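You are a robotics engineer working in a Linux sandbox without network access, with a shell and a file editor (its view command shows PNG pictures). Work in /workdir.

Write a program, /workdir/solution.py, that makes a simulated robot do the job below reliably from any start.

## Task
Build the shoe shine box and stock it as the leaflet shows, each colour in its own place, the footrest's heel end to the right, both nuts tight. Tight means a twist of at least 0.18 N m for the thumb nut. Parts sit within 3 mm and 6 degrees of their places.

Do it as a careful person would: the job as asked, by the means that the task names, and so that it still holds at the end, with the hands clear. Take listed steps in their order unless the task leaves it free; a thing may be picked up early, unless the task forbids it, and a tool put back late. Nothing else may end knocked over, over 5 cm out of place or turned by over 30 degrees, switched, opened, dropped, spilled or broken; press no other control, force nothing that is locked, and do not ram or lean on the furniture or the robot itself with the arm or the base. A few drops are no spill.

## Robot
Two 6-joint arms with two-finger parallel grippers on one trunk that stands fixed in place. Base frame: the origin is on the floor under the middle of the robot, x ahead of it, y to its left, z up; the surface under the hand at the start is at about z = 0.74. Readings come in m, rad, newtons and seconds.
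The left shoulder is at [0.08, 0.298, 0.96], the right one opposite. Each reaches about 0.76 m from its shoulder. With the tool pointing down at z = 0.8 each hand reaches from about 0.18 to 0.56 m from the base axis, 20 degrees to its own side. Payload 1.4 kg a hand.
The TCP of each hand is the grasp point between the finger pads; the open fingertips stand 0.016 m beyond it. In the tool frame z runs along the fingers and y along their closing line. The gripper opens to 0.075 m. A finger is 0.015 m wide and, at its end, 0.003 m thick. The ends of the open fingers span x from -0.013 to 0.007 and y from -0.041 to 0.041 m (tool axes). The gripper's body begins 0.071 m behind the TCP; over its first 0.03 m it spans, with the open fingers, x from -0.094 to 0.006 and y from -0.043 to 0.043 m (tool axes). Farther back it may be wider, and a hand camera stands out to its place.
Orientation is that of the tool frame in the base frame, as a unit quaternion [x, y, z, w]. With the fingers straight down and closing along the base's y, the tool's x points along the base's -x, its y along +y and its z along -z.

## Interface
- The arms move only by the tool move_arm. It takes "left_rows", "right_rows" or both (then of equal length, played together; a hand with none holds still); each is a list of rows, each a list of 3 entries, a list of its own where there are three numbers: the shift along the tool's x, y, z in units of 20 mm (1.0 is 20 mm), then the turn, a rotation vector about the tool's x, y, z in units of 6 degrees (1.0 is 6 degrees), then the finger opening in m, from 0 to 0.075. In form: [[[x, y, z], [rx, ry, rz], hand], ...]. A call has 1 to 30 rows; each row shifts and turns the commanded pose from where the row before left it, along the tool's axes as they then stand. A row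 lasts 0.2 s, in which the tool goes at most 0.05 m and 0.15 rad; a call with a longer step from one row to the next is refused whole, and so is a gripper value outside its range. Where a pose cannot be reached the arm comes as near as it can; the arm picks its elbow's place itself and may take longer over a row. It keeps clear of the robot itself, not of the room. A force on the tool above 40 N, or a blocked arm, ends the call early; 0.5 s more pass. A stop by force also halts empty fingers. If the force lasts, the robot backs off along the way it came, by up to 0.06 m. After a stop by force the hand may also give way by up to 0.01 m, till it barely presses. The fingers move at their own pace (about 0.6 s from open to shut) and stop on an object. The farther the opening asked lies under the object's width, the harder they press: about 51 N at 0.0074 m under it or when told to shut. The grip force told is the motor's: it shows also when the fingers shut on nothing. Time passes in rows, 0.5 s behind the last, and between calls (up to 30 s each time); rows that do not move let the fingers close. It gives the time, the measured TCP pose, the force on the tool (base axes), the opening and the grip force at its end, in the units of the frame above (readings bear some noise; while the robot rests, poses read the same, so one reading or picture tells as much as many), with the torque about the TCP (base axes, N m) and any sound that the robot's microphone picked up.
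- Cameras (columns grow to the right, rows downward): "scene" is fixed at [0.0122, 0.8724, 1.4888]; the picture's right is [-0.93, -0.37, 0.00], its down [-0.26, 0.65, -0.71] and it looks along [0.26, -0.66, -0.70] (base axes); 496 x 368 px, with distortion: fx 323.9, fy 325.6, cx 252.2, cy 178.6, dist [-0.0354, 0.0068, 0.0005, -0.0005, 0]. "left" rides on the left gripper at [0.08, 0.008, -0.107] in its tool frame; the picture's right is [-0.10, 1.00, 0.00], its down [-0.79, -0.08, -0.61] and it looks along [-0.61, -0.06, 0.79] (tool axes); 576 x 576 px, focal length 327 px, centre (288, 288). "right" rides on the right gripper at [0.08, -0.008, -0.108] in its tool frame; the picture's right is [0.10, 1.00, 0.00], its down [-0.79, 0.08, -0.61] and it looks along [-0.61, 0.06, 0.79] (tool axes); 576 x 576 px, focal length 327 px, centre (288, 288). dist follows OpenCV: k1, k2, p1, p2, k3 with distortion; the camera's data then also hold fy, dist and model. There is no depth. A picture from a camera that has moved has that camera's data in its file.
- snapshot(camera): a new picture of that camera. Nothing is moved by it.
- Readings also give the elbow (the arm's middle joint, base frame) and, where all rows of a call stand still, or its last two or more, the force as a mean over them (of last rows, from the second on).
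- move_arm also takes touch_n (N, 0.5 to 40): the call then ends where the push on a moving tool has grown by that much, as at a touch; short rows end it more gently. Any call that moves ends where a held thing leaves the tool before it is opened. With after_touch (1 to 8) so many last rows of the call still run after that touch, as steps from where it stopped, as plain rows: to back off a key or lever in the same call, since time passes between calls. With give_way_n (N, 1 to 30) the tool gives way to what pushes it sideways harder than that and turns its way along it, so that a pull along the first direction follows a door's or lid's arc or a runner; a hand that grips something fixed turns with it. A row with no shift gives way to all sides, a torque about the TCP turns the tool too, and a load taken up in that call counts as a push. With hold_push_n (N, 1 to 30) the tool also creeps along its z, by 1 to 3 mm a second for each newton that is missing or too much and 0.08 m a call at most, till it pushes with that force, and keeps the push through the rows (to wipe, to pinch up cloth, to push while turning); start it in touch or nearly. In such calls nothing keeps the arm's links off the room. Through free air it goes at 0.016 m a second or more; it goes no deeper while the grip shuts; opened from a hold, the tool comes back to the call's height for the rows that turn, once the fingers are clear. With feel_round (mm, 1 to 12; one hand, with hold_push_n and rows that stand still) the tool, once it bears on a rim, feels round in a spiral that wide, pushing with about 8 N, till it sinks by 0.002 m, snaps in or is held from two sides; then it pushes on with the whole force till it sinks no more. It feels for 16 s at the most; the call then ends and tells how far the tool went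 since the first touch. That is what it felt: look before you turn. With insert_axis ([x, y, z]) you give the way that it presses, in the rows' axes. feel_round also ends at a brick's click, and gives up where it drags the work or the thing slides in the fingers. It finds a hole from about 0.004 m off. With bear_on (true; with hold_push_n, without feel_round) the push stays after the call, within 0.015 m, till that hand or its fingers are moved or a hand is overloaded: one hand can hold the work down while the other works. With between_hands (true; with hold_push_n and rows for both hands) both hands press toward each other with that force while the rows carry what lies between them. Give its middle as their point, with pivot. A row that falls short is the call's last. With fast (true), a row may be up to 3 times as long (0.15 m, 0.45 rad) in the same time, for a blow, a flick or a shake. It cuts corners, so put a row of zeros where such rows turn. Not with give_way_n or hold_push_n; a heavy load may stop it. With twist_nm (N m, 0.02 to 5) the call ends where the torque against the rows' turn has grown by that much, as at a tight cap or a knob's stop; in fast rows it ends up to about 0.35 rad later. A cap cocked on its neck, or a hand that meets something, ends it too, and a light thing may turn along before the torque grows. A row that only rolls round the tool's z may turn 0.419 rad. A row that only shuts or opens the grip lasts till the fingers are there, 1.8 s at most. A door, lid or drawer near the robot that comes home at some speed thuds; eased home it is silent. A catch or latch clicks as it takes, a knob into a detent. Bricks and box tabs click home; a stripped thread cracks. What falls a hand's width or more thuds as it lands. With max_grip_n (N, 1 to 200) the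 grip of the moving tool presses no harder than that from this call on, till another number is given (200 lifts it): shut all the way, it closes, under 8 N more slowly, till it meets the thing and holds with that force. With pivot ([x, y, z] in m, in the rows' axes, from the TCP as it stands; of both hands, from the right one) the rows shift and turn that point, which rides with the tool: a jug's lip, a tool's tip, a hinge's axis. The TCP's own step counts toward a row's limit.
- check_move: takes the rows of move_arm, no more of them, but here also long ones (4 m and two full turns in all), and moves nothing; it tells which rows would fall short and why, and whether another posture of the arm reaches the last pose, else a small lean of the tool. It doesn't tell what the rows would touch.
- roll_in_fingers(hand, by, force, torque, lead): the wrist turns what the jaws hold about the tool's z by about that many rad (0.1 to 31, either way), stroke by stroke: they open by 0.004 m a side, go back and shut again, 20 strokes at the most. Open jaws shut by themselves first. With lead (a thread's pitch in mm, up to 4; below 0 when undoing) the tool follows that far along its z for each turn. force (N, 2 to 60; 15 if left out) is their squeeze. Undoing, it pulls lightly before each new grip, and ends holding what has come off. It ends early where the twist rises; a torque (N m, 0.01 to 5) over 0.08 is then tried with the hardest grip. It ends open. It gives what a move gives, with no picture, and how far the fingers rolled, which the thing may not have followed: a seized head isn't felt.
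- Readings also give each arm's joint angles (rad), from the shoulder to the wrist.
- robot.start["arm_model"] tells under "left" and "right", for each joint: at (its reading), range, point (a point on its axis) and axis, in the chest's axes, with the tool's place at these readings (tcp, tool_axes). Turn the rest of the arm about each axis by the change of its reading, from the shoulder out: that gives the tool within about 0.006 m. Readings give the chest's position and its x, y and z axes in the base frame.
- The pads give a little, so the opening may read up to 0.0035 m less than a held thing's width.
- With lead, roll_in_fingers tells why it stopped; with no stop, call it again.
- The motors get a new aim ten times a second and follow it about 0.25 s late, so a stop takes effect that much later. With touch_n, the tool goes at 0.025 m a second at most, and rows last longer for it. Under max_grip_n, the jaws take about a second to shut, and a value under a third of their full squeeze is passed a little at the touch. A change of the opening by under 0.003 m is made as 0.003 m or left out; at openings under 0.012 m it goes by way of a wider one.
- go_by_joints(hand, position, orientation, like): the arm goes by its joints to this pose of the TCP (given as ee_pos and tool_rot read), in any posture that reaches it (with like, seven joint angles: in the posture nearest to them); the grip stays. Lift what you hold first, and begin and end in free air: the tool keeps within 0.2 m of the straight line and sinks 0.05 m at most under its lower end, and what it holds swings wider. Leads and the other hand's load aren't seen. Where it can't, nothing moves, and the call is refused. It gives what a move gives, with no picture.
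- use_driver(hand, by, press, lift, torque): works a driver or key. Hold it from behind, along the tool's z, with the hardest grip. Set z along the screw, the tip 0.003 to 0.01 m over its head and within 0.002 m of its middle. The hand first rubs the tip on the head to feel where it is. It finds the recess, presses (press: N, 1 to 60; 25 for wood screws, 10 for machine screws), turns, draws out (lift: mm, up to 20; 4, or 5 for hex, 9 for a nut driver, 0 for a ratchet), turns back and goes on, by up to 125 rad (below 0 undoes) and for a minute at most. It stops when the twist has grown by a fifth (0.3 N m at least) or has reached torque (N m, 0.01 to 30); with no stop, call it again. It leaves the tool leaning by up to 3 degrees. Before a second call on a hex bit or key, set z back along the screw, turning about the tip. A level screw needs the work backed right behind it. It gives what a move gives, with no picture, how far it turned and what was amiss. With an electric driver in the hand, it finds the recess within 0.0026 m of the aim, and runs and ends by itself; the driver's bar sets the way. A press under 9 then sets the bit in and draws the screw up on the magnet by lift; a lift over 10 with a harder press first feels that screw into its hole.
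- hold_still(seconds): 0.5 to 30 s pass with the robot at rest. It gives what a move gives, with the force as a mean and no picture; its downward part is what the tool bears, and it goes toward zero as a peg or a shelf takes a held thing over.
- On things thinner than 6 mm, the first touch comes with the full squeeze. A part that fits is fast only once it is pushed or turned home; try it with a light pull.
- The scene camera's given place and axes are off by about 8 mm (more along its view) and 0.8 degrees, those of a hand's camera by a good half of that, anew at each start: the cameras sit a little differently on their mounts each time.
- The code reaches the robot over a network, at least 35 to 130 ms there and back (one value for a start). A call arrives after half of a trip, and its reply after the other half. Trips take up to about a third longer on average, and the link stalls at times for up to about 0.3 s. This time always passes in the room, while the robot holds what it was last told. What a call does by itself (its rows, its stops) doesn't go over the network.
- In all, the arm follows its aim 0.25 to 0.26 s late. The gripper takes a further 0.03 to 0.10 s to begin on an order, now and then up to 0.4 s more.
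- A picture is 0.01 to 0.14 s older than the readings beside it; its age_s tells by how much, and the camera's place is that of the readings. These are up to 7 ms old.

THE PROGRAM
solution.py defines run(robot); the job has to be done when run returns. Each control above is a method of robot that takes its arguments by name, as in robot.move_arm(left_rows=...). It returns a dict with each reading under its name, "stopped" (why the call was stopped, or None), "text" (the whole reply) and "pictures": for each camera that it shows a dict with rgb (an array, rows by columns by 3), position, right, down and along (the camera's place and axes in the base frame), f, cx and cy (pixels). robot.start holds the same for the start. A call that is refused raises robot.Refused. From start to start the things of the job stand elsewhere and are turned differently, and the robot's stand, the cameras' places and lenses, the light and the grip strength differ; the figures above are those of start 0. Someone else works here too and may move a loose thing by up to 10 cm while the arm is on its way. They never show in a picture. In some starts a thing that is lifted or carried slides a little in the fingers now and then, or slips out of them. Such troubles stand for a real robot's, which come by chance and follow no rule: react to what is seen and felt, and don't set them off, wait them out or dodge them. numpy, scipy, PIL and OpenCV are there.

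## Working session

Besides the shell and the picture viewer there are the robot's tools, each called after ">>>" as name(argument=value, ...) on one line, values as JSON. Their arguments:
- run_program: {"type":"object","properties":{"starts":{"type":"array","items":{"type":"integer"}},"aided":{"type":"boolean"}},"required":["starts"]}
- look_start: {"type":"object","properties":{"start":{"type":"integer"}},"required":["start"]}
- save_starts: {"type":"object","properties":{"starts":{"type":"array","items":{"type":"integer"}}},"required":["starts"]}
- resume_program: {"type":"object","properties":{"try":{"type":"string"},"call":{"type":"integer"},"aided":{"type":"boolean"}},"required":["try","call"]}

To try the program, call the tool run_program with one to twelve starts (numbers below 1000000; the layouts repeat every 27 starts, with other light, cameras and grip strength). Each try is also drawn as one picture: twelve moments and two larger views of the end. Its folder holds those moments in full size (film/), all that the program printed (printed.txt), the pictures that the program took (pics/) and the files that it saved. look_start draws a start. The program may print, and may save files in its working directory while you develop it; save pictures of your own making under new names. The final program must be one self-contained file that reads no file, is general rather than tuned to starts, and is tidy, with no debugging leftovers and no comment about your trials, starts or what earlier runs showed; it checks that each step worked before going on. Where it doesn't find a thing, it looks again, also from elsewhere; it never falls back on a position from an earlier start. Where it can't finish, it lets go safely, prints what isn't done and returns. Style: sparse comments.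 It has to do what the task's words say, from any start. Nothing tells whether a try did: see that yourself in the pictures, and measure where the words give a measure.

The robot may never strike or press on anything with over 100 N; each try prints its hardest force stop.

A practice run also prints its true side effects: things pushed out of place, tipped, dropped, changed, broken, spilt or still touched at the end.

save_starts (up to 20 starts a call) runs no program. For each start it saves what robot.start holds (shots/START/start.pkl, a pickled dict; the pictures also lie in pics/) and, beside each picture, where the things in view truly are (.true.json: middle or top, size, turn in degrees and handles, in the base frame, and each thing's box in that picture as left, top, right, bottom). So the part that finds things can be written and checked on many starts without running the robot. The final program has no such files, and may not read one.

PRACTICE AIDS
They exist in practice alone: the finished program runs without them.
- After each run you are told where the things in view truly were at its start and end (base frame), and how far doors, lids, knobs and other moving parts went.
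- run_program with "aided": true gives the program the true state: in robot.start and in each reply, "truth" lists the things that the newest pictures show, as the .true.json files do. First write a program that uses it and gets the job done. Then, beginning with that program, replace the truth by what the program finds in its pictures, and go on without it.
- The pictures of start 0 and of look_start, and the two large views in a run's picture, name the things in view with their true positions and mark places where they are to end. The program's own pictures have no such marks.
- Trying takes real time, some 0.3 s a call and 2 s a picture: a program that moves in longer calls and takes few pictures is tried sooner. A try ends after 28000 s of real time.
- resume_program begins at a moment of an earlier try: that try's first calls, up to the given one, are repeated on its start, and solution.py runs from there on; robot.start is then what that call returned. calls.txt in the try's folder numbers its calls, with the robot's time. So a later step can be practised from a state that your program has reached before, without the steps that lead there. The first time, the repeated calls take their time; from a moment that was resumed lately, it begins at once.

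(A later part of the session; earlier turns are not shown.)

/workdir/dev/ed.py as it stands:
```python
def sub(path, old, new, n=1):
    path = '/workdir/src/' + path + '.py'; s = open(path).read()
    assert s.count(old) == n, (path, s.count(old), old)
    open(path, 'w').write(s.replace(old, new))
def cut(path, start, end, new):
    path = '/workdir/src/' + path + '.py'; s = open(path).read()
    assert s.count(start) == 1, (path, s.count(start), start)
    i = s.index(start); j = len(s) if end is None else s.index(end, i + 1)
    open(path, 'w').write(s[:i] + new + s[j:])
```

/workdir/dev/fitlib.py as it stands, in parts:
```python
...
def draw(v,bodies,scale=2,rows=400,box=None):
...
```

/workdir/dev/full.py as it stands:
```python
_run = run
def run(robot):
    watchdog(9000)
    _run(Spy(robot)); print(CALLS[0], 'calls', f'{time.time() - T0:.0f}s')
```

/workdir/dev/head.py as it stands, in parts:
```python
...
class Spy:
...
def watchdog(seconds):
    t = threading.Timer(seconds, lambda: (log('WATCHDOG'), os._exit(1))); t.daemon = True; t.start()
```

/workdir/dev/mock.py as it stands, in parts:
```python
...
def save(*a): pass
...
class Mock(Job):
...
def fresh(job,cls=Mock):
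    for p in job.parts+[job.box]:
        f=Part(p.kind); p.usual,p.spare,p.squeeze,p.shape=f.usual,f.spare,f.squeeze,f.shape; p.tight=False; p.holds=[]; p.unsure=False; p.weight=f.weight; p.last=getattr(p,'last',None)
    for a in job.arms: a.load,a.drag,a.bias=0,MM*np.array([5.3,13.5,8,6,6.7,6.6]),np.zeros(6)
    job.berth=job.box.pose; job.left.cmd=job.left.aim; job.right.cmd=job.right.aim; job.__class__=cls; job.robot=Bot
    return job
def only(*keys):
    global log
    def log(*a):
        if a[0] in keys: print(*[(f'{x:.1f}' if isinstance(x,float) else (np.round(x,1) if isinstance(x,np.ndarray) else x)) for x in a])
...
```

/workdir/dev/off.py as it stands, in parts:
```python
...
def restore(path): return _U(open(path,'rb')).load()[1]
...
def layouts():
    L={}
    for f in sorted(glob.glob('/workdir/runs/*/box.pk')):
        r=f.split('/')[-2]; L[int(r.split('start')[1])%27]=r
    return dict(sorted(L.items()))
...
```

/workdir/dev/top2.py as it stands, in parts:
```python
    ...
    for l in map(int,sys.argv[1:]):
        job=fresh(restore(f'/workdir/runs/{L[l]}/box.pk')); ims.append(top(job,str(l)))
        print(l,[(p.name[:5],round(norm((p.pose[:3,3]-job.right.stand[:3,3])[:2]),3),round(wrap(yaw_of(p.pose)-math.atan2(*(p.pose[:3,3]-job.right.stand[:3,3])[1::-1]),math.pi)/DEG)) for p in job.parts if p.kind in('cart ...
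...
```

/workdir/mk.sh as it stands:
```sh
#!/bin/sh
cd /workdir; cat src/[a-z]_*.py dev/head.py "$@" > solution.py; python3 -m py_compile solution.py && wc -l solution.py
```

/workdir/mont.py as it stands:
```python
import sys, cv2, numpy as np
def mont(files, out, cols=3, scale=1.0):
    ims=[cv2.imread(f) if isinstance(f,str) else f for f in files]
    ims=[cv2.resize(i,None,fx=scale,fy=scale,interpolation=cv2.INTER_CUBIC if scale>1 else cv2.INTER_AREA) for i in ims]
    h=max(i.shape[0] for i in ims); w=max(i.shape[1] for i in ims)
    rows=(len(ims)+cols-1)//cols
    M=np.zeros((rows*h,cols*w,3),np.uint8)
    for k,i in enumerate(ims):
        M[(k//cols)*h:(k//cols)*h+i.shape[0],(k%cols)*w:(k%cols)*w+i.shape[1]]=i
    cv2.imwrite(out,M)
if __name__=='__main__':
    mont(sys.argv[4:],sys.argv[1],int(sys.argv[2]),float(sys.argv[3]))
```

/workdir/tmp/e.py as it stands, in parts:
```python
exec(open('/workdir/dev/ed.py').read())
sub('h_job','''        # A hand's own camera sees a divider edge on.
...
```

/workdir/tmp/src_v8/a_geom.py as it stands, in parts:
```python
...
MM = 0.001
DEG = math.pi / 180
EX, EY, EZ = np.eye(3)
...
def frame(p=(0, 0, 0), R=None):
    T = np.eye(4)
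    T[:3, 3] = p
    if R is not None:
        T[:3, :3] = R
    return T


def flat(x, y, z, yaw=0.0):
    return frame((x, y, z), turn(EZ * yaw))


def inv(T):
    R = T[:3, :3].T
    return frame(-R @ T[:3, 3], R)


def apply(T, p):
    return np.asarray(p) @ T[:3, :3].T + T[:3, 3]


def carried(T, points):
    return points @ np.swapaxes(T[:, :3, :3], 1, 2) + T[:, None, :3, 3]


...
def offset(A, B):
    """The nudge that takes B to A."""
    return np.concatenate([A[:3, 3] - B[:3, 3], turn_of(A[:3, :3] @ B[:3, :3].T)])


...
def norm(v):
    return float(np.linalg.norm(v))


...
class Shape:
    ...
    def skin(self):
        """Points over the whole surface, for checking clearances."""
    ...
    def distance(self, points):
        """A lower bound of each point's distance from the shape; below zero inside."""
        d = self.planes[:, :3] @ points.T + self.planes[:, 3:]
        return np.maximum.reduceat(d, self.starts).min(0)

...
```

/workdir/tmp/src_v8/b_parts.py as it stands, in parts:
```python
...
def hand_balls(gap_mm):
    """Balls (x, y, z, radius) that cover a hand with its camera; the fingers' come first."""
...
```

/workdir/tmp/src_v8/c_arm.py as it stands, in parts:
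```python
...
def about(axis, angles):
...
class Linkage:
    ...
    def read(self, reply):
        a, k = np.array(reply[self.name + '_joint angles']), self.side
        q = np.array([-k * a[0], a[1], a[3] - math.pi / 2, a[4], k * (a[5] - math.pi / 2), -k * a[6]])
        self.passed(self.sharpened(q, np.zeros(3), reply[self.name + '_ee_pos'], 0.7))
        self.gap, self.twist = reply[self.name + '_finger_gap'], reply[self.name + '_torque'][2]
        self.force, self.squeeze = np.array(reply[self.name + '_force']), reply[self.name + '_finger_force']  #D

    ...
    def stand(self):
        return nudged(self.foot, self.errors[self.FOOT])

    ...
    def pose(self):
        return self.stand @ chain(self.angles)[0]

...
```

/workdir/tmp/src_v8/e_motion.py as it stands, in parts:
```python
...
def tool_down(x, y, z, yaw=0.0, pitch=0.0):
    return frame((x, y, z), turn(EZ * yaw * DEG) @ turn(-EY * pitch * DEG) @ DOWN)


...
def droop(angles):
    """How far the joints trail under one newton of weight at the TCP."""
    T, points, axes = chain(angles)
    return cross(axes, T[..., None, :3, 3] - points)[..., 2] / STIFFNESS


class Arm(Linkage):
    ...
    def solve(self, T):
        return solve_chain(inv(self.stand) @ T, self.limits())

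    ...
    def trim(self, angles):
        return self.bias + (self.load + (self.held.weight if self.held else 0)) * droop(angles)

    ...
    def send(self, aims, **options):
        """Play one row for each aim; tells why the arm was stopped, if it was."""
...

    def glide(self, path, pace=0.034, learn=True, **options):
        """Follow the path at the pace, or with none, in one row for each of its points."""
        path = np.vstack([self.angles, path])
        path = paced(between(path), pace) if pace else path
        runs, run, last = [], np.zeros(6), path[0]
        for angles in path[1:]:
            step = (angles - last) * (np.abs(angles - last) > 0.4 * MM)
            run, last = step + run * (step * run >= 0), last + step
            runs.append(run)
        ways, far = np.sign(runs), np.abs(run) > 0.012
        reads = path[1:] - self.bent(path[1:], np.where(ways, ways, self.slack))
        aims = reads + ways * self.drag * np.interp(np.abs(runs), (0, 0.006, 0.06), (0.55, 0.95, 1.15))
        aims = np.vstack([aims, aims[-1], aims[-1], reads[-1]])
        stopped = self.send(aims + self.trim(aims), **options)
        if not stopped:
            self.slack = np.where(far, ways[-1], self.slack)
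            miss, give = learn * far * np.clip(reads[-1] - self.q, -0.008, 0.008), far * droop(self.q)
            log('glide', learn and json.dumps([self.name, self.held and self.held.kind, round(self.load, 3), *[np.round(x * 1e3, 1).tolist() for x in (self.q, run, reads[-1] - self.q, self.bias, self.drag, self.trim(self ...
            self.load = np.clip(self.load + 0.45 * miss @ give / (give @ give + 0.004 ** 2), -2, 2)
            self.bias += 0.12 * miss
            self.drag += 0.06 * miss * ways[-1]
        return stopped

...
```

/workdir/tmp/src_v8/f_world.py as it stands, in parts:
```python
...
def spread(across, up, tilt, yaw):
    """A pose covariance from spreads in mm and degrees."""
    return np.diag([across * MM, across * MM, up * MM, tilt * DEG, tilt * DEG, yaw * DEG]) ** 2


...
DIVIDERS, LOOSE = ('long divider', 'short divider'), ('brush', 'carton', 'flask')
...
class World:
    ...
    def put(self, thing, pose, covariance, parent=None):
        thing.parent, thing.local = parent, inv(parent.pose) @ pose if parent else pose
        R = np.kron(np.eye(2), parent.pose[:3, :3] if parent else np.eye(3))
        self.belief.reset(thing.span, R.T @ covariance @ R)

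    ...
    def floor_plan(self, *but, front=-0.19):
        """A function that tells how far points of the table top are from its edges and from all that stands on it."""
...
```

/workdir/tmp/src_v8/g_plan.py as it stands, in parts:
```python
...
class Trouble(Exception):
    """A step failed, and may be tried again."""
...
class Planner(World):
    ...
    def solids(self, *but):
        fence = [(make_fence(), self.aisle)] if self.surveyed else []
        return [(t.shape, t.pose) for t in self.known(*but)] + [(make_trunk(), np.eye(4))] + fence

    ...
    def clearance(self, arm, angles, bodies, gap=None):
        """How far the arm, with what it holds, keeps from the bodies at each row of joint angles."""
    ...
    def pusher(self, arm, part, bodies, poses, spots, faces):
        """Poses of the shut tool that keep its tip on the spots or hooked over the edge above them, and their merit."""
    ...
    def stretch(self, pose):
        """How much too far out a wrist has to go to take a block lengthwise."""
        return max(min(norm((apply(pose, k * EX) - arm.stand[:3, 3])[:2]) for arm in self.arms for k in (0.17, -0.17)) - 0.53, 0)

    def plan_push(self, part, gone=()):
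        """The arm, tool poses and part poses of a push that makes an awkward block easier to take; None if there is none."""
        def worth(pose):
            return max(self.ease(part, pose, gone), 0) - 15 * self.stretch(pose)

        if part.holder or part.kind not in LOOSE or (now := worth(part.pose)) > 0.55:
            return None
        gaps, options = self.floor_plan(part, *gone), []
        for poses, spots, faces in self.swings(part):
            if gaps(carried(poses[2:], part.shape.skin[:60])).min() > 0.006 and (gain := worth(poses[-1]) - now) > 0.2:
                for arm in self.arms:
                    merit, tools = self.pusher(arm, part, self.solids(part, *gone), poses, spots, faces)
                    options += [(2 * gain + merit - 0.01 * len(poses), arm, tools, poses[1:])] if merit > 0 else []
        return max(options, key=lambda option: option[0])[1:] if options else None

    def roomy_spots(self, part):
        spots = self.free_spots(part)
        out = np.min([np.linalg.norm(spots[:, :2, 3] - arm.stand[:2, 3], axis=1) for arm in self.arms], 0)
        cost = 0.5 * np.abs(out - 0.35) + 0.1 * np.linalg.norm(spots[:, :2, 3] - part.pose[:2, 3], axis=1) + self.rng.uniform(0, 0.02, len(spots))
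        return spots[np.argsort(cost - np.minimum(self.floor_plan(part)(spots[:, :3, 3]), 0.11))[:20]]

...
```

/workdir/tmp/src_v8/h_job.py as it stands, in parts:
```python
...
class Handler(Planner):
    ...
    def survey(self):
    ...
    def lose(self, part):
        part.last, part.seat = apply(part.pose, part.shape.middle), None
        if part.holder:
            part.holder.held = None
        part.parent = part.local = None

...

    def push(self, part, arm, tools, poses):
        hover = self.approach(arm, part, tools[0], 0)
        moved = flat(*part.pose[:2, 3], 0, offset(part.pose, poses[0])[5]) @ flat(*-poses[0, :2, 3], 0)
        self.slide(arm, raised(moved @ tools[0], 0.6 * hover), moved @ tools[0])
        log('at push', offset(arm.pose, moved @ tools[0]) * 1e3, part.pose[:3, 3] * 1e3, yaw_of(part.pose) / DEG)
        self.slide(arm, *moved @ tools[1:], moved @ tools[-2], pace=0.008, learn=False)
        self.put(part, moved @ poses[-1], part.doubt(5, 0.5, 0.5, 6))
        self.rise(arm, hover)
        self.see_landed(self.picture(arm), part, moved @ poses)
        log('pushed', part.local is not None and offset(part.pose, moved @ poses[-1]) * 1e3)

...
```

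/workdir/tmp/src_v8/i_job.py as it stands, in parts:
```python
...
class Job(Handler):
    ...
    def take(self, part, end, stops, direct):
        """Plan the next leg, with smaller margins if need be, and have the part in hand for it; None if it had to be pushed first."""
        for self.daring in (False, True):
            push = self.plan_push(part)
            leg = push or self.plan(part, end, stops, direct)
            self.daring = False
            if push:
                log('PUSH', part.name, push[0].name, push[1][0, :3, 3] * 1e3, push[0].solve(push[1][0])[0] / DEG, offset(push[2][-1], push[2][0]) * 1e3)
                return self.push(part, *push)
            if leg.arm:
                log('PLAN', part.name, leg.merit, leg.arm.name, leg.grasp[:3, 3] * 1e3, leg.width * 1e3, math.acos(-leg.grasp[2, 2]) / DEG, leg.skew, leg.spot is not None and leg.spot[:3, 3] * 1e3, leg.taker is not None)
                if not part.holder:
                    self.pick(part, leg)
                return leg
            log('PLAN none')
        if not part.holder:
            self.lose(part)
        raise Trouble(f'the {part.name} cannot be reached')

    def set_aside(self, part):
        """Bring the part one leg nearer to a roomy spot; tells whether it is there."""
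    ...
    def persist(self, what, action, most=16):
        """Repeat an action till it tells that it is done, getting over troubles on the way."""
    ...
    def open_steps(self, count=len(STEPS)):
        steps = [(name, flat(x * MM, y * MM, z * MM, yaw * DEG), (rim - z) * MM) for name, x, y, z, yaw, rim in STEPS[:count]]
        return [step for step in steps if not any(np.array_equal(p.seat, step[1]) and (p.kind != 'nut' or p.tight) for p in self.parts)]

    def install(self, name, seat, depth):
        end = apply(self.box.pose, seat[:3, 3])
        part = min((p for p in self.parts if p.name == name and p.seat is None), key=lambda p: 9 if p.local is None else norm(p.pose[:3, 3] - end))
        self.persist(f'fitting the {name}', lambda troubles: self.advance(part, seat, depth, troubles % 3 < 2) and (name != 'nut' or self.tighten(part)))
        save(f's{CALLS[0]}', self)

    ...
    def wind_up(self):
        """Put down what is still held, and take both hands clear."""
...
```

```bash
cd /workdir && export OMP_NUM_THREADS=1 OPENBLAS_NUM_THREADS=1 && grep -n "weight" src/f_world.py | head -3; grep -n -A8 "def shifted\|def raised\|def carried" src/a_geom.py | head -40; grep -n -A22 "def floor_plan" src/f_world.py; grep -n -A6 "def distance" src/a_geom.py
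```

```text
64:        self.kind, self.weight, self.seat, self.last, self.tight = kind, WEIGHTS.get(kind, 0.1), None, None, False
64:def carried(T, points):
65-    return points @ np.swapaxes(T[:, :3, :3], 1, 2) + T[:, None, :3, 3]
66-
67-
68:def raised(T, height):
69-    T = np.array(T)
70-    T[..., 2, 3] += height
71-    return T
72-
73-
74:def shifted(T, d):
75-    return frame(T[:3, 3] + d, T[:3, :3])
76-
77-
78-def nudged(T, d):
79-    """T shifted by d[:3] and turned about its own origin by d[3:], in the parent's axes."""
80-    return frame(T[:3, 3] + d[:3], turn(d[3:]) @ T[:3, :3])
81-
82-
218:    def floor_plan(self, *but, front=-0.19):
219-        """A function that tells how far points of the table top are from its edges and from all that stands on it."""
220-        free = (self.relief(*but) < TRAY + 0.003).astype(np.uint8)
221-        for xs, ys in (((front, -2), (-2, 2)), ((-2, 2), (-0.62, -2))):
222-            beyond = apply(self.aisle, [(x, y, 0) for x in xs for y in ys])
223-            cv2.fillConvexPoly(free, cv2.convexHull(np.rint((beyond[:, :2] + (0, 0.8)) / 0.004).astype(np.int32)), 0)
224-        gaps = cv2.distanceTransform(free, cv2.DIST_L2, 5) * 0.004
225-        return lambda points: gaps[cell_of(points)]
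226-
227-    def layers(self, thing, views, corner, size):
228-        """A function that gives, for each level, how much the views agree on the thing's colours in each cell."""
229-        evidence = [v.evidence(thing, self.known(thing, *self.trays)) for v in views]
230-
231-        @cache
232-        def layer(level):
233-            total = sum(v.on_plane(e, shifted(corner, level * 0.004 * EZ), self.CELL, size) for v, e in zip(views, evidence))
234-            return np.pad(np.exp((total[..., 0] - 0.06 * len(views)) / (total[..., 1] + 0.05 * len(views))) - 0.2, 50)
235-        return layer
236-
237-    def tumbles(self, part, views, around, reach, most):
238-        """Like guesses, for a part that may lie any way up on whatever stands around a point."""
239-        rng, top, n = np.random.default_rng(len(views)), self.relief(part), int((2.5 * reach + part.shape.reach) / self.CELL)
240-        corner = flat(*(around[:2] - n * self.CELL), TABLE)
258:    def distance(self, points):
259-        """A lower bound of each point's distance from the shape; below zero inside."""
260-        d = self.planes[:, :3] @ points.T + self.planes[:, 3:]
261-        return np.maximum.reduceat(d, self.starts).min(0)
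262-
263-    def buries(self, points):
264-        """Which points lie well inside the shape, and in none of its (x, y, radius) bores."""
```

```bash
cd /workdir && export OMP_NUM_THREADS=1 OPENBLAS_NUM_THREADS=1 && cat > tmp/e1.py <<'E'
exec(open('/workdir/dev/ed.py').read())
sub('g_plan','''    def roomy_spots(self, part):
''','''    def plan_draw(self, part):
        """Like plan_push, for a block too far off to get behind: the tip bears on its top and draws it closer."""
        arm = min(self.arms, key=lambda arm: norm(part.pose[:3, 3] - arm.stand[:3, 3]))
        centre, gaps, bodies = apply(part.pose, part.shape.middle), self.floor_plan(part), self.solids(part)
        heading, half = math.atan2(*(centre - arm.stand[:3, 3])[1::-1]), np.ptp(apply(part.pose, part.shape.skin)[:, 2]) / 2
        balls, options = hand_balls(0), []
        tips = balls[balls[:, 2] > -0.002]
        hands = np.array([tool_down(0, 0, 0, heading / DEG + yaw, tilt) @ flat(0, 0, 0, roll * DEG)
                          for yaw in (-15, 0, 15) for tilt in (60, 66, 70, 73) for roll in (0, -70, 70, -90, 90)])
        points = carried(hands, tips[:, :3]) - tips[:, 3:] * EZ
        hands[:, :3, 3] = half * EZ - points[np.arange(len(hands)), points[..., 2].argmin(1)]

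        def inside(points):
            return -part.shape.distance(apply(inv(part.pose), points))

        spots = centre + MM * np.array([(x, y, 0) for x in range(-30, 31, 4) for y in range(-30, 31, 4)])
        spots = spots[inside(spots) > 0.011]
        for angle, n in itertools.product(range(-70, 71, 5), (4, 7)):
            way = -about(2, heading + angle * DEG)[:, 0]
            moves = np.array([frame(0.012 * k * way) for k in (0, *range(n), n - 1)])
            if gaps(carried(moves[2:] @ part.pose, part.shape.skin[:60])).min() < 0.006:
                continue
            # The block stays upright while the load, which friction moves ahead of the tip, lies within its base.
            steady = inside(spots + 1.1 * half * way)
            for spot, safe in zip(spots[steady > 0.004], steady[steady > 0.004]):
                tools = moves @ frame(spot) @ hands[:, None]
                room = arm.solve(tools)[1].min(1)
                merit = 0.3 * n * math.cos(angle * DEG) + 100 * min(safe, 0.009) + 3 * np.minimum(room, 0.15)
                options += [(merit[k], tools[k], moves[1:] @ part.pose) for k in np.flatnonzero(room > 0.03)]
        for _, tools, poses in sorted(options, key=lambda option: -option[0])[:600]:
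            if self.clearance(arm, arm.solve(tools)[0], bodies, 0).min() > 0.015:
                return arm, tools, poses

    def roomy_spots(self, part):
''')
sub('h_job','''    def push(self, part, arm, tools, poses):''','''    def push(self, part, arm, tools, poses, bearing=0.0):''')
sub('h_job','''moved @ tools[-2], pace=0.008, learn=False)''','''moved @ tools[-2], pace=0.008, learn=False, bearing=bearing)''')
sub('e_motion','''    def glide(self, path, pace=0.034, learn=True, **options):
        """Follow the path at the pace, or with none, in one row for each of its points."""''','''    def glide(self, path, pace=0.034, learn=True, bearing=0.0, **options):
        """Follow the path at the pace (with none, in one row for each of its points), bearing down with so many newtons."""''')
sub('e_motion','''self.send(aims + self.trim(aims), **options)''','''self.send(aims + self.trim(aims) - bearing * droop(aims), **options)''')
sub('i_job','''        if not part.holder:
            self.lose(part)
        raise Trouble(f'the {part.name} cannot be reached')''','''        if not part.holder:
            if part.kind in LOOSE and self.stretch(part.pose) and (draw := self.plan_draw(part)):
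                log('DRAW', part.name, draw[0].name, draw[1][0, :3, 3] * 1e3, draw[0].solve(draw[1][0])[0] / DEG, offset(draw[2][-1], draw[2][0]) * 1e3)
                return self.push(part, *draw, 1.5 + 2 * part.weight)
            self.lose(part)
        raise Trouble(f'the {part.name} cannot be reached')''')
E
python3 tmp/e1.py; grep -n "^WEIGHTS\|^LOOSE" src/f_world.py; cat > tmp/r2.py <<'E'
exec(open('/workdir/dev/mock.py').read())
only('TROUBLE','PUSH','DRAW','PLAN','PLAN none','at push')
L=layouts(); job=fresh(restore(f'/workdir/runs/{L[4]}/box.pk')); t=time.time()
for step in job.open_steps()[6:9]: job.install(*step); print(time.time()-t)
E
./mk.sh dev/full.py; timeout 550 python3 tmp/r2.py | cut -c1-220
```

```text
55:WEIGHTS = {'footrest': 1.8, 'flask': 1.4, 'upright': 0.6, 'brush': 0.5, 'jar': 0.5, 'carton': 0.4}
2856 solution.py
PLAN none
PLAN footrest 1.7 left [ 0.  0. 15.] 50.0 0.0 (0, 0) [400.  60. 740.] False
PLAN blue carton 1.7 right [-3.8  0.  49.1] 48.0 28.0 (0, 0) [ 600. -480.  740.] False
PLAN blue carton 1.7 right [-3.8  0.  49.1] 48.0 28.0 (0, 0) [ 580. -480.  740.] False
PLAN blue carton 1.9 right [-2.9  0.  49.5] 48.0 21.0 (0, 0) [ 560. -480.  740.] False
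PLAN blue carton 1.9 right [-13.9   0.   49.8] 48.0 14.0 (0, 0) [ 560. -480.  740.] False
PLAN blue carton 1.9 right [-2.9  0.  49.5] 48.0 21.0 (0, 0) [ 540. -500.  740.] False
PLAN blue carton 1.9 right [-1.   0.  49.9] 48.0 7.0 (0, -5) [ 540. -500.  740.] False
PLAN blue carton 1.9 right [-1.9  0.  49.8] 48.0 14.0 (0, 0) [ 560. -480.  740.] False
PLAN blue carton 1.9 right [-1.9  0.  49.8] 48.0 14.0 (-5, 0) [ 500. -480.  740.] False
PLAN blue carton -0.2 right [-34.4   0.   61.1] 48.0 67.0 (0, 0) [460. 320. 744.] False
PLAN blue carton -0.3 left [-7.4  0.  61.1] 48.0 67.0 (0, 5) False False
10.321182012557983
PLAN flask 1.4 right [-31.6   0.   54.6] 48.0 35.0 (0, 0) [296.1 -40.5 929.7] True
PLAN flask 1.7 left [33.9  0.  43.9] 48.0 61.7 (0, 0) False False
11.093101263046265
PUSH green carton right [ 778.7 -260.4  766.8] [  1.2  84.4 -45.4  -9.6  -6.9  83.7] [  11.3   24.9    0.     0.    -0.  -183.1]
at push [-0.1  0.5 -0.7 -0.4  0.5 -0.5] [ 819.3 -213.6  739.3] 70.8
PLAN none
PLAN none
TROUBLE fitting the green carton the green carton cannot be reachedTraceback (most recent call last):
  File "/workdir/tmp/r2.py", line 4, in <module>
    for step in job.open_steps()[6:9]: job.install(*step); print(time.time()-t)
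                                       ~~~~~~~~~~~^^^^^^^
  File "/workdir/src/i_job.py", line 228, in install
    self.persist(f'fitting the {name}', lambda troubles: self.advance(part, seat, depth, troubles % 3 < 2) and (name != 'nut' or self.tighten(part)))
    ~~~~~~~~~~~~^^^^^^^^^^^^^^^^^^^^^^^^^^^^^^^^^^^^^^^^^^^^^^^^^^^^^^^^^^^^^^^^^^^^^^^^^^^^^^^^^^^^^^^^^^^^^^^^^^^^^^^^^^^^^^^^^^^^^^^^^^^^^^^^^^^^^
  File "/workdir/src/i_job.py", line 213, in persist
    if action(troubles):
       ~~~~~~^^^^^^^^^^
  File "/workdir/src/i_job.py", line 228, in <lambda>
    self.persist(f'fitting the {name}', lambda troubles: self.advance(part, seat, depth, troubles % 3 < 2) and (name != 'nut' or self.tighten(part)))
                                                         ~~~~~~~~~~~~^^^^^^^^^^^^^^^^^^^^^^^^^^^^^^^^^^^^^
  File "/workdir/src/i_job.py", line 180, in advance
    self.seek(part)
    ~~~~~~~~~^^^^^^
  File "/workdir/src/h_job.py", line 104, in seek
    raise Lost(f'the {part.name} was not found')
Lost: the green carton was not found
```

```bash
cd /workdir && export OMP_NUM_THREADS=1 OPENBLAS_NUM_THREADS=1 && timeout 500 python3 dev/top2.py $(seq 0 26) | grep -E "0\.(6[4-9]|7|8)" | cut -c1-200; grep -h -E "PUSH|pushed" runs/03[01]_*/log.txt | cut -c1-200
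```

```text
0 [('flask', 0.511, -2), ('blue ', 0.711, 87), ('green', 0.545, -20)]
4 [('flask', 0.586, 7), ('blue ', 0.581, -2), ('green', 0.77, 64)]
5 [('flask', 0.578, 19), ('blue ', 0.665, -75), ('green', 0.545, 2)]
7 [('flask', 0.479, 8), ('blue ', 0.474, -3), ('green', 0.655, 70)]
8 [('flask', 0.503, 8), ('blue ', 0.656, -46), ('green', 0.507, -11)]
9 [('flask', 0.643, 18), ('blue ', 0.622, 10), ('green', 0.613, 2)]
11 [('flask', 0.592, 3), ('blue ', 0.698, 74), ('green', 0.609, -14)]
14 [('flask', 0.613, 15), ('blue ', 0.596, 6), ('green', 0.747, 26)]
15 [('flask', 0.542, 10), ('blue ', 0.653, 9), ('green', 0.539, -9)]
20 [('flask', 0.703, 12), ('blue ', 0.689, 5), ('green', 0.688, -2)]
21 [('flask', 0.498, 13), ('blue ', 0.486, 4), ('green', 0.647, 67)]
22 [('flask', 0.558, 20), ('blue ', 0.702, -4), ('green', 0.525, 1)]
24 [('flask', 0.578, 9), ('blue ', 0.572, -1), ('green', 0.697, 63)]
25 [('flask', 0.531, 20), ('blue ', 0.508, 11), ('green', 0.647, 67)]
[247] PUSH green carton right [ 713.9 -430.8  806.5] [ -5.8  73.5 -46.2  14.7 -28.7  22.2] [ -25.    25.     0.     0.    -0.  -493.5]
[253] pushed [  3.5 -12.7  -0.2  -3.    4.6 145.6]
[279] PUSH green carton right [ 758.5 -186.7  805.6] [  9.2  77.6 -49.    0.2   0.2  -0.2] [ -19.7    8.1    0.     0.     0.  -296.1]
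[285] pushed [ 10.4  -6.2   1.2   5.4   1.1 143.5]
[285] PUSH green carton right [ 743.6 -185.7  806.8] [  5.3  75.5 -45.6   1.2  21.3 -12.2] [ -18.2   11.     0.    -0.    -0.  -296.1]
[291] pushed [  6.8  -6.1  -0.2  -0.4  -1.1 151.9]
[291] PUSH green carton right [ 683.8 -100.6  769.7] [ 22.6  68.3 -18.6 -13.8  -4.3 -76.9] [  25.   -25.1    0.    -0.    -0.  -493.5]
[297] pushed [-4.5  6.3 -0.   0.4  1.6 29. ]
[338] PUSH blue carton right [ 776.  -110.6  803.7] [ 16.2  85.9 -58.4   1.6   9.  -84.6] [ -48.9    3.5    0.    -0.     0.  -690.9]
[345] pushed [10.1 -6.7 -0.1  4.   0.8 75.4]
[345] PUSH blue carton right [ 713.3 -118.7  806.7] [ 19.3  73.3 -46.4  11.3 -19.   14.2] [ -37.7   31.1    0.    -0.     0.  -690.9]
[351] pushed False
[208] PUSH blue carton right [ 752.  -267.6  805.3] [ -3.4  77.  -49.    6.2  31.4 -19.1] [-19.5  -8.6   0.   -0.    0.  296.1]
[214] pushed [  -1.1    2.6    0.1    2.   -12.  -157.7]
[214] PUSH blue carton right [ 672.5 -348.5  778. ] [ -8.9  58.6  -9.1 -11.   20.2 -15.2] [ 35.7  33.6   0.   -0.   -0.  691. ]
[220] pushed [  1.   -3.9   0.3 -11.9   6.2  36.4]
[253] PUSH green carton right [ 729.3 -317.5  807. ] [  2.4  72.1 -44.    9.9 -19.5  14.2] [ -30.    18.7    0.     0.     0.  -493.5]
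[259] pushed [  5.4 -11.7  -0.2  -2.3   1.3 110. ]
[930] PUSH brown brush left [574.2 749.  761.2] [ 39.6  74.4 -16.2 -35.2  -7.3  83.2] [  1.4  36.9   0.    0.    0.  512.3]
[219] PUSH blue carton right [ 759.  -124.8  808.1] [ 16.5  78.  -45.5  -9.  -11.1   4.9] [ -14.2    1.     0.     0.     0.  -197.4]
[225] pushed [  8.1  -4.2   0.1  -4.3   2.1 117.9]
[225] PUSH blue carton right [ 702.  -163.4  794.1] [ 17.2  66.1 -25.5  -3.7 -11.1 -36.8] [  16.7   61.2    0.     0.     0.  -427.4]
[231] pushed [ -8.4   2.6  -0.    0.5  -1.3 386.5]
[231] PUSH blue carton right [756.8 -66.7 808.2] [ 18.6  83.8 -57.3  -3.5   0.4   0.2] [ -20.8    4.8    0.     0.     0.  -296.1]
[237] pushed [ 14.6  -5.5   0.3  -1.2   6.3 255.1]
[237] PUSH blue carton right [749.2 -69.6 808.5] [ 18.5  79.4 -48.4  -8.    0.3   0.2] [ -13.9    3.1    0.     0.     0.  -197.4]
[243] pushed [ 10.9  -4.    0.2   0.8   0.1 157.2]
[243] PUSH blue carton right [744.9 -71.5 808.7] [ 18.5  77.4 -44.3 -10.1   0.3   0.2] [ -13.8    3.7    0.     0.     0.  -197.4]
[249] pushed [ 3.7 -2.8 -0.1  5.2 -0.3 97.7]
[249] PUSH blue carton left [668.    5.3 766.8] [-16.5  80.4 -32.7 -22.2 -27.2 -68.2] [  13.3   -5.1    0.     0.     0.  -197.4]
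[256] pushed [ 1.  -0.  -0.2  0.8 -7.5 15.6]
[270] PUSH blue carton right [739.2 -80.6 806. ] [ 18.   78.  -49.6   0.6   0.2   0.2] [ -12.3    7.2    0.     0.    -0.  -197.4]
[276] pushed [  0.2  -3.9  -0.1  -3.6   3.2 116.4]
[276] PUSH blue carton left [685.1  14.8 785.1] [-22.9  70.9 -28.  -12.4 -19.7  55.7] [  11.6   -8.2    0.     0.    -0.  -197.4]
[283] pushed [ 1.5  0.9 -0.1  3.1  2.4 22. ]
[270] PUSH green carton right [ 787.3 -404.4  803.9] [ -8.7  81.9 -49.3  -9.4  -8.7  48.3] [  -4.6   20.8    0.     0.    -0.  -296.1]
[277] pushed [ 2.5 -8.4 -0.1 -0.7 -7.3 88.3]
[325] PUSH blue carton right [ 692.5 -224.2  811. ] [ 14.2  68.9 -40.   18.5 -37.   32.5] [-33.3 -11.6   0.    0.    0.  493.5]
[331] pushed [ -2.5   3.3   0.1   0.6   0.5 -60.1]
[347] PUSH blue carton right [ 653.9 -222.2  813.1] [ 13.4  62.8 -34.   27.8 -30.5  36.8] [-13.3  -4.9   0.   -0.   -0.  197.4]
[353] pushed [  6.3   2.5  -0.2  -1.5   1.  -97.1]
[290] PUSH green carton right [ 666.  -566.3  806. ] [-15.6  74.9 -45.3   9.9 -41.5  27.1] [ -18.7   29.6    0.     0.    -0.  -493.6]
[297] pushed [ -3.8 -11.    0.2  -3.6  26.5 116.2]
```

```bash
cd /workdir && export OMP_NUM_THREADS=1 OPENBLAS_NUM_THREADS=1 && cat > tmp/e1.py <<'E'
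exec(open('/workdir/dev/ed.py').read())
sub('i_job','''            if part.kind in LOOSE and self.stretch(part.pose) and (draw := self.plan_draw(part)):
                log('DRAW', part.name, draw[0].name, draw[1][0, :3, 3] * 1e3, draw[0].solve(draw[1][0])[0] / DEG, offset(draw[2][-1], draw[2][0]) * 1e3)
                return self.push(part, *draw, 1.5 + 2 * part.weight)
''','')
sub('i_job','''            push = self.plan_push(part)
''','''            push = self.plan_draw(part) or self.plan_push(part)
''')
sub('i_job',"log('PUSH', part.name,","log('PUSH', push[3:], part.name,")
sub('g_plan','''        arm = min(self.arms, key=lambda arm: norm(part.pose[:3, 3] - arm.stand[:3, 3]))
        centre, gaps, bodies = apply(part.pose, part.shape.middle), self.floor_plan(part), self.solids(part)
''','''        centre = apply(part.pose, part.shape.middle)
        arm = min(self.arms, key=lambda arm: norm(centre - arm.stand[:3, 3]))
        if part.holder or part.kind not in LOOSE or norm((centre - arm.stand[:3, 3])[:2]) < 0.725:
            return None
        gaps, bodies = self.floor_plan(part), self.solids(part)
''')
sub('g_plan','''                return arm, tools, poses

    def roomy''','''                return arm, tools, poses, 1.5 + 2 * part.weight

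    def roomy''')
E
python3 tmp/e1.py; cat > tmp/r2.py <<'E'
exec(open('/workdir/dev/mock.py').read())
only('TROUBLE','PUSH','DRAW','PLAN','PLAN none','at push')
L=layouts()
for l in (4,14):
    job=fresh(restore(f'/workdir/runs/{L[l]}/box.pk')); t=time.time()
    steps=job.open_steps()
    for name,seat,_ in steps[:8]:
        p=[p for p in job.parts if p.name==name and p.seat is None][0]; job.put(p,job.box.pose@seat,spread(1,1,1,1),job.box); p.seat=seat
    job.install(*steps[8]); print(time.time()-t)
E
./mk.sh dev/full.py; timeout 550 python3 tmp/r2.py 2>&1 | cut -c1-220 | tail -40
```

```text
2856 solution.py
PUSH (2.3,) green carton right [ 810.6 -220.5  810.7] [  5.9  91.9 -59.9 -13.2  14.8 -94.5] [-49.7 -52.1   0.    0.    0.    0. ]
at push [-0.3  1.  -1.3 -0.4  0.7  2.5] [ 819.3 -213.6  739.3] 70.8
PUSH () green carton right [ 789.3 -308.7  807.2] [  0.8  81.9 -50.   -2.5   7.9 -84.2] [ -38.3   30.5    0.     0.    -0.  -691. ]
at push [ 0.1  0.6 -0.7 -0.1 -0.7 -0.5] [ 769.6 -265.8  739.3] 70.8
PLAN green carton 1.0 right [-18.    0.   47.2] 48.0 49.0 (5, 0) [ 620. -220.  744.] False
PLAN green carton 1.7 right [-3.8  0.  49.1] 48.0 28.0 (5, 0) [ 600. -220.  744.] False
PLAN green carton 1.9 right [-2.9  0.  49.5] 48.0 21.0 (0, 0) [ 580. -240.  744.] False
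PLAN green carton 1.9 right [-1.9  0.  49.8] 48.0 14.0 (-5, 0) [ 580. -240.  744.] False
PLAN green carton 1.9 right [-1.9  0.  49.8] 48.0 14.0 (0, 0) [ 560. -220.  744.] False
PLAN green carton 1.9 right [-1.   0.  49.9] 48.0 7.0 (0, 0) [ 580. -220.  744.] False
PLAN green carton 1.9 right [-1.   0.  49.9] 48.0 7.0 (0, 0) [ 580. -220.  744.] False
PLAN green carton 1.9 right [-1.9  0.  49.8] 48.0 14.0 (-5, 0) [ 560. -220.  744.] False
PLAN green carton 2.0 right [-1.9  0.  49.8] 48.0 14.0 (0, 0) [ 560. -220.  744.] False
PLAN green carton 2.0 right [-1.9  0.  49.8] 48.0 14.0 (0, 0) [ 560. -220.  744.] False
PLAN green carton 2.0 right [-1.   0.  49.9] 48.0 7.0 (-5, 0) [ 540. -220.  744.] False
PLAN green carton 2.0 right [-1.   0.  49.9] 48.0 7.0 (0, 0) [ 540. -220.  744.] False
PLAN green carton 2.0 right [-1.9  0.  49.8] 48.0 14.0 (0, 0) [ 560. -220.  744.] False
PLAN green carton 2.0 right [-1.9  0.  49.8] 48.0 14.0 (0, 0) [ 560. -220.  744.] False
Traceback (most recent call last):
  File "/workdir/tmp/r2.py", line 9, in <module>
    job.install(*steps[8]); print(time.time()-t)
    ~~~~~~~~~~~^^^^^^^^^^^
  File "/workdir/src/i_job.py", line 225, in install
    self.persist(f'fitting the {name}', lambda troubles: self.advance(part, seat, depth, troubles % 3 < 2) and (name != 'nut' or self.tighten(part)))
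    ~~~~~~~~~~~~^^^^^^^^^^^^^^^^^^^^^^^^^^^^^^^^^^^^^^^^^^^^^^^^^^^^^^^^^^^^^^^^^^^^^^^^^^^^^^^^^^^^^^^^^^^^^^^^^^^^^^^^^^^^^^^^^^^^^^^^^^^^^^^^^^^^^
  File "/workdir/src/i_job.py", line 216, in persist
    raise Lost(f'{what} failed again and again')
Lost: fitting the green carton failed again and again
```

```bash
cd /workdir && export OMP_NUM_THREADS=1 OPENBLAS_NUM_THREADS=1 && ls -d runs/*_start{4,31,58,85}; for r in runs/0*_start4; do echo $r; grep -h -E "box off|path|dragged" $r/log.txt 2>/dev/null| cut -c1-150; done; grep -n -A12 "def layouts" dev/off.py
```

```text
runs/021_start4
runs/022_start4
runs/023_start4
runs/024_start4
runs/026_start4
runs/032_start4
runs/021_start4
[37] box off [-142.9   -4.3    0.     0.     0.   -89.7]
[37] path 19 16.0 left 10 6 19
[43] dragged [ -25.9  -17.4   -1.   -10.9   94.1 -146.6] [ 5.3  0.6 -4.5]
[44] dragged [ -3.6   0.5  -3.3 -15.3 102.6 -14.2] [ 5.6  0.5 -4.2]
[48] box off [0. 0. 0. 0. 0. 0.]
runs/022_start4
runs/023_start4
runs/024_start4
[37] box off [-142.9   -2.8    0.     0.     0.   -85.9]
[37] path 19 16.0 left 10 6 19
[42] dragged [ -23.9  -18.1    0.6  -14.1   91.3 -151.6] [ 3.1  1.9 -0.6]
[43] dragged [ -4.6   2.5  -4.1 -15.9 102.   -7.1] [ 3.8 -0.3 -3.6]
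[44] dragged [ 5.9  6.9  0.7 -0.3 77.1 31.6] [ 5.1 -0.3 -5.3]
[49] box off [ 9.   1.8  0.   0.   0.  31. ]
runs/026_start4
runs/032_start4
64:def layouts():
65-    L={}
66-    for f in sorted(glob.glob('/workdir/runs/*/box.pk')):
67-        r=f.split('/')[-2]; L[int(r.split('start')[1])%27]=r
68-    return dict(sorted(L.items()))
69-def zoom(job,v,things,point,w=125,h=80,scale=3,gamma=.7):
70-    H,W=v.rgb.shape[:2]; cu=v.project(np.array([point]))[0]
71-    x=int(np.clip(W-cu[0],w,W-w));y=int(np.clip(H-cu[1],h,H-h))
72-    return paint(v,[(p.shape,p.pose) for p in things],scale,(x-w,y-h,x+w,y+h),[(t.shape,t.pose,.25*MM) for t in job.known(*things)],gamma=gamma)
73-Part.misses=[]ls: cannot access 'runs/*_start31': No such file or directory
ls: cannot access 'runs/*_start58': No such file or directory
ls: cannot access 'runs/*_start85': No such file or directory
```

```bash
cd /workdir && export OMP_NUM_THREADS=1 OPENBLAS_NUM_THREADS=1 && mv runs/026_start4/box.pk runs/026_start4/nobox.pk; timeout 550 python3 tmp/r2.py 2>&1 | cut -c1-220 | tail -20; cat > tmp/drawtest.py <<'E'
def run(robot):
    watchdog(1500)
    job = Job(Spy(robot))
    job.persist('looking round', lambda _: job.survey())
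    save('nobox', job)
    part = [p for p in job.parts if p.name == 'green carton'][0]
    try: job.persist('aside', lambda _: job.set_aside(part), 6)
    except Lost as e: print(e)
    save('end', job)
    job.wind_up()
E
cat > tmp/r3.py <<'E'
exec(open('/workdir/dev/mock.py').read())
only('TROUBLE','PUSH','DRAW','PLAN','PLAN none','at push')
job=fresh(restore(f'/workdir/runs/026_start4/nobox.pk'))
part = [p for p in job.parts if p.name == 'green carton'][0]
job.persist('aside', lambda _: job.set_aside(part), 6)
E
timeout 250 python3 tmp/r3.py 2>&1 | cut -c1-220 | tail; ./mk.sh tmp/drawtest.py
```

```text
PUSH (2.3,) green carton right [ 806.8 -219.3  810.7] [  5.9  89.9 -56.2 -15.  -14.4  94.4] [-61.8 -37.    0.    0.    0.    0. ]
at push [-0.1  0.2 -1.2  0.5  0.5 -1. ] [ 817.  -220.2  739.4] 69.9
PUSH () green carton right [ 773.2 -296.5  807.9] [  2.5  78.  -45.   -9.4 -11.2   4.4] [ -18.8   10.1    0.    -0.    -0.  -296.1]
at push [-0.1  0.8 -1.2 -1.1  0.8  1.6] [ 755.3 -257.2  739.4] 69.9
PUSH () green carton right [ 711.2 -199.9  767. ] [ 16.   73.1 -21.4 -21.3 -15.8 -71.2] [  26.5  -41.1    0.    -0.    -0.  -691. ]
at push [ 0.1  0.  -0.5 -1.4 -0.5 -0.2] [ 736.5 -247.1  739.4] 52.9
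PLAN green carton 0.8 right [-33.    0.   47.2] 48.0 49.0 (5, 0) [ 520. -220.  744.] False
PLAN green carton 2.0 right [-1.   0.  49.9] 48.0 7.0 (0, 0) False False
14.276373863220215
PUSH (2.3,) green carton right [ 797.5 -344.7  813.3] [ -3.6  82.4 -52.9   2.5 -14.1  98.1] [-58.8 -41.5   0.    0.    0.    0. ]
at push [-0.3 -1.  -1.7  0.5  1.2 -2.8] [ 804.6 -363.2  739.4] 20.9
PLAN green carton 0.8 right [-33.    0.   47.2] 48.0 49.0 (5, 0) [ 520. -400.  744.] False
PLAN green carton 2.1 right [ 0.  0. 50.] 48.0 0.0 (0, 0) False False
2.095449686050415
       ~~~~~~^^^^^^^^^^
  File "/workdir/tmp/r3.py", line 5, in <lambda>
    job.persist('aside', lambda _: job.set_aside(part), 6)
                                   ~~~~~~~~~~~~~^^^^^^
  File "/workdir/src/i_job.py", line 164, in set_aside
    self.seek(part)
    ~~~~~~~~~^^^^^^
  File "/workdir/src/h_job.py", line 104, in seek
    raise Lost(f'the {part.name} was not found')
Lost: the green carton was not found
2862 solution.py
```

```bash
cd /workdir && export OMP_NUM_THREADS=1 OPENBLAS_NUM_THREADS=1 && timeout 250 python3 tmp/r3.py 2>/dev/null | cut -c1-220 | head
```

```text
PUSH () green carton right [ 779.4 -262.6  790.8] [ -1.5  83.6 -49.5  -4.9   4.2  77.7] [  11.3   24.9    0.     0.    -0.  -183.1]
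at push [-0.3  1.1 -1.4  1.3  1.   2.1] [ 819.3 -213.6  739.3] 70.8
PLAN none
PLAN none
TROUBLE aside the green carton cannot be reached
```

```bash
cd /workdir && export OMP_NUM_THREADS=1 OPENBLAS_NUM_THREADS=1 && cat > tmp/e1.py <<'E'
exec(open('/workdir/dev/ed.py').read())
sub('i_job','self.plan_draw(part) or self.plan_push(part)','self.plan_push(part)')
cut('g_plan','    def plan_draw(self, part):','    def roomy_spots(self, part):','''    def plan_draw(self, part, gaps, bodies):
        """A push for a block too far off to get behind: the tip bears on its top and draws it closer."""
        centre, half = apply(part.pose, part.shape.middle), np.ptp(apply(part.pose, part.shape.skin)[:, 2]) / 2
        arm = min(self.arms, key=lambda arm: norm(centre - arm.stand[:3, 3]))
        out, balls, options = centre - arm.stand[:3, 3], hand_balls(0), []
        if norm(out[:2]) < 0.725:
            return None
        heading, tips = math.atan2(out[1], out[0]), balls[balls[:, 2] > -0.002]
        hands = np.array([tool_down(0, 0, 0, heading / DEG + yaw, tilt) @ flat(0, 0, 0, roll * DEG)
                          for yaw in (-15, 0, 15) for tilt in (60, 66, 70, 73) for roll in (0, -70, 70, -90, 90)])
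        points = carried(hands, tips[:, :3]) - tips[:, 3:] * EZ
        hands[:, :3, 3] = half * EZ - points[np.arange(len(hands)), points[..., 2].argmin(1)]

        def inside(points):
            return -part.shape.distance(apply(inv(part.pose), points))

        spots = centre + MM * np.array([(x, y, 0) for x in range(-30, 31, 4) for y in range(-30, 31, 4)])
        for angle, n in itertools.product(range(-70, 71, 5), (4, 7)):
            way = -about(2, heading + angle * DEG)[:, 0]
            moves = np.array([frame(0.012 * k * way) for k in (0, *range(n), n - 1)])
            # The block stays upright while its load, which friction moves ahead of the tip, lies within its base.
            steady = np.minimum(inside(spots + 1.1 * half * way), inside(spots) - 0.007)
            if (ok := steady > 0.004).any() and gaps(carried(moves[2:] @ part.pose, part.shape.skin[:60])).min() > 0.006:
                tools = np.array([moves @ frame(spot) @ hands[:, None] for spot in spots[ok]])
                room = arm.solve(tools)[1].min(2)
                merit = (room > 0.03) * (0.3 * n * math.cos(angle * DEG) + 100 * np.minimum(steady[ok, None], 0.009) + 3 * np.minimum(room, 0.15))
                options += [(merit[i, k], tools[i, k], moves[1:] @ part.pose) for k, i in enumerate(merit.argmax(0)) if merit[i, k] > 0]
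        for _, tools, poses in sorted(options, key=lambda option: -option[0]):
            if self.clearance(arm, arm.solve(tools[1::3])[0], bodies, 0).min() > 0.015:
                return arm, tools, poses, 1.5 + 2 * part.weight

''')
sub('g_plan','''        gaps, options = self.floor_plan(part, *gone), []
''','''        gaps, bodies, options = self.floor_plan(part, *gone), self.solids(part, *gone), []
        if draw := self.plan_draw(part, gaps, bodies):
            return draw
''')
sub('g_plan','self.pusher(arm, part, self.solids(part, *gone), poses','self.pusher(arm, part, bodies, poses')
E
python3 tmp/e1.py; grep -n "def roomy_spots" src/g_plan.py; time timeout 250 python3 tmp/r3.py 2>/dev/null | cut -c1-220 | head;  timeout 250 python3 tmp/r2.py 2>&1 | cut -c1-220 | tail -20
```

```text
321:    def roomy_spots(self, part):
PUSH (2.3,) green carton right [ 803.6 -204.2  811.4] [  7.7  88.6 -56.  -10.9  12.9 -94.6] [-14.4 -33.    0.    0.    0.    0. ]
at push [-0.2  1.  -1.2 -0.3  0.4  2.5] [ 819.3 -213.6  739.3] 70.8
PUSH (2.3,) green carton right [ 805.2 -244.6  811.4] [  4.4  87.2 -53.1 -12.3  13.8 -95. ] [-50.   51.8   0.    0.    0.    0. ]
at push [ 0.1  0.4 -0.2 -0.3 -1.6 -0.3] [ 804.9 -246.6  739.3] 70.8
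PUSH () green carton right [ 774.5 -231.2  808.8] [  4.6  79.6 -50.4   0.3  -8.1  49.4] [ -19.     9.8    0.     0.    -0.  -296.1]
at push [-0.4 -1.1 -2.  -0.   2.5 -2.8] [ 754.9 -194.8  739.3] 70.8
PUSH () green carton right [ 709.7 -141.3  784.1] [ 18.2  69.8 -24.9  -8.7  -4.  -76.7] [  22.4  -27.3    0.    -0.    -0.  -493.6]
at push [-0.1  0.5 -0.9 -0.2  0.5  2. ] [ 735.9 -185.1  739.3] 53.9
PUSH () green carton right [ 743.2 -267.3  805. ] [  9.   74.3 -39.7   2.5 -12.4 -70.9] [  -6.4   20.3    0.     0.    -0.  -296.1]
at push [-0.5 -1.1 -1.6 -0.5  2.1 -2.7] [ 758.3 -212.4  739.3] 25.6
PUSH (2.3,) green carton right [ 806.8 -219.3  810.7] [  5.9  89.9 -56.2 -15.  -14.4  94.4] [-61.8 -37.    0.    0.    0.    0. ]
at push [-0.1  0.2 -1.2  0.5  0.5 -1. ] [ 817.  -220.2  739.4] 69.9
PUSH () green carton right [ 773.2 -296.5  807.9] [  2.5  78.  -45.   -9.4 -11.2   4.4] [ -18.8   10.1    0.    -0.    -0.  -296.1]
at push [-0.1  0.8 -1.2 -1.1  0.8  1.6] [ 755.3 -257.2  739.4] 69.9
PUSH () green carton right [ 711.2 -199.9  767. ] [ 16.   73.1 -21.4 -21.3 -15.8 -71.2] [  26.5  -41.1    0.    -0.    -0.  -691. ]
at push [ 0.1  0.  -0.5 -1.4 -0.5 -0.2] [ 736.5 -247.1  739.4] 52.9
PLAN green carton 0.8 right [-33.    0.   47.2] 48.0 49.0 (5, 0) [ 520. -220.  744.] False
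PLAN green carton 2.0 right [-1.   0.  49.9] 48.0 7.0 (0, 0) False False
10.957784414291382
PUSH (2.3,) green carton right [ 798.6 -364.3  813.2] [ -5.2  82.5 -51.   -5.8 -13.4  75.8] [-58.8 -41.5   0.    0.    0.    0. ]
at push [-0.3 -0.9 -1.6  0.8  1.  -2.5] [ 804.6 -363.2  739.4] 20.9
PLAN green carton 0.8 right [-33.    0.   47.2] 48.0 49.0 (5, 0) [ 520. -400.  744.] False
PLAN green carton 2.1 right [ 0.  0. 50.] 48.0 0.0 (0, 0) False False
2.0689499378204346
real	0m8.036s
user	0m7.947s
sys	0m0.086s
```

```bash
cd /workdir && sed -i 's/job.set_aside(part), 6)/job.set_aside(part), 8)/' tmp/drawtest.py && ./mk.sh tmp/drawtest.py
```

```text
2859 solution.py
```

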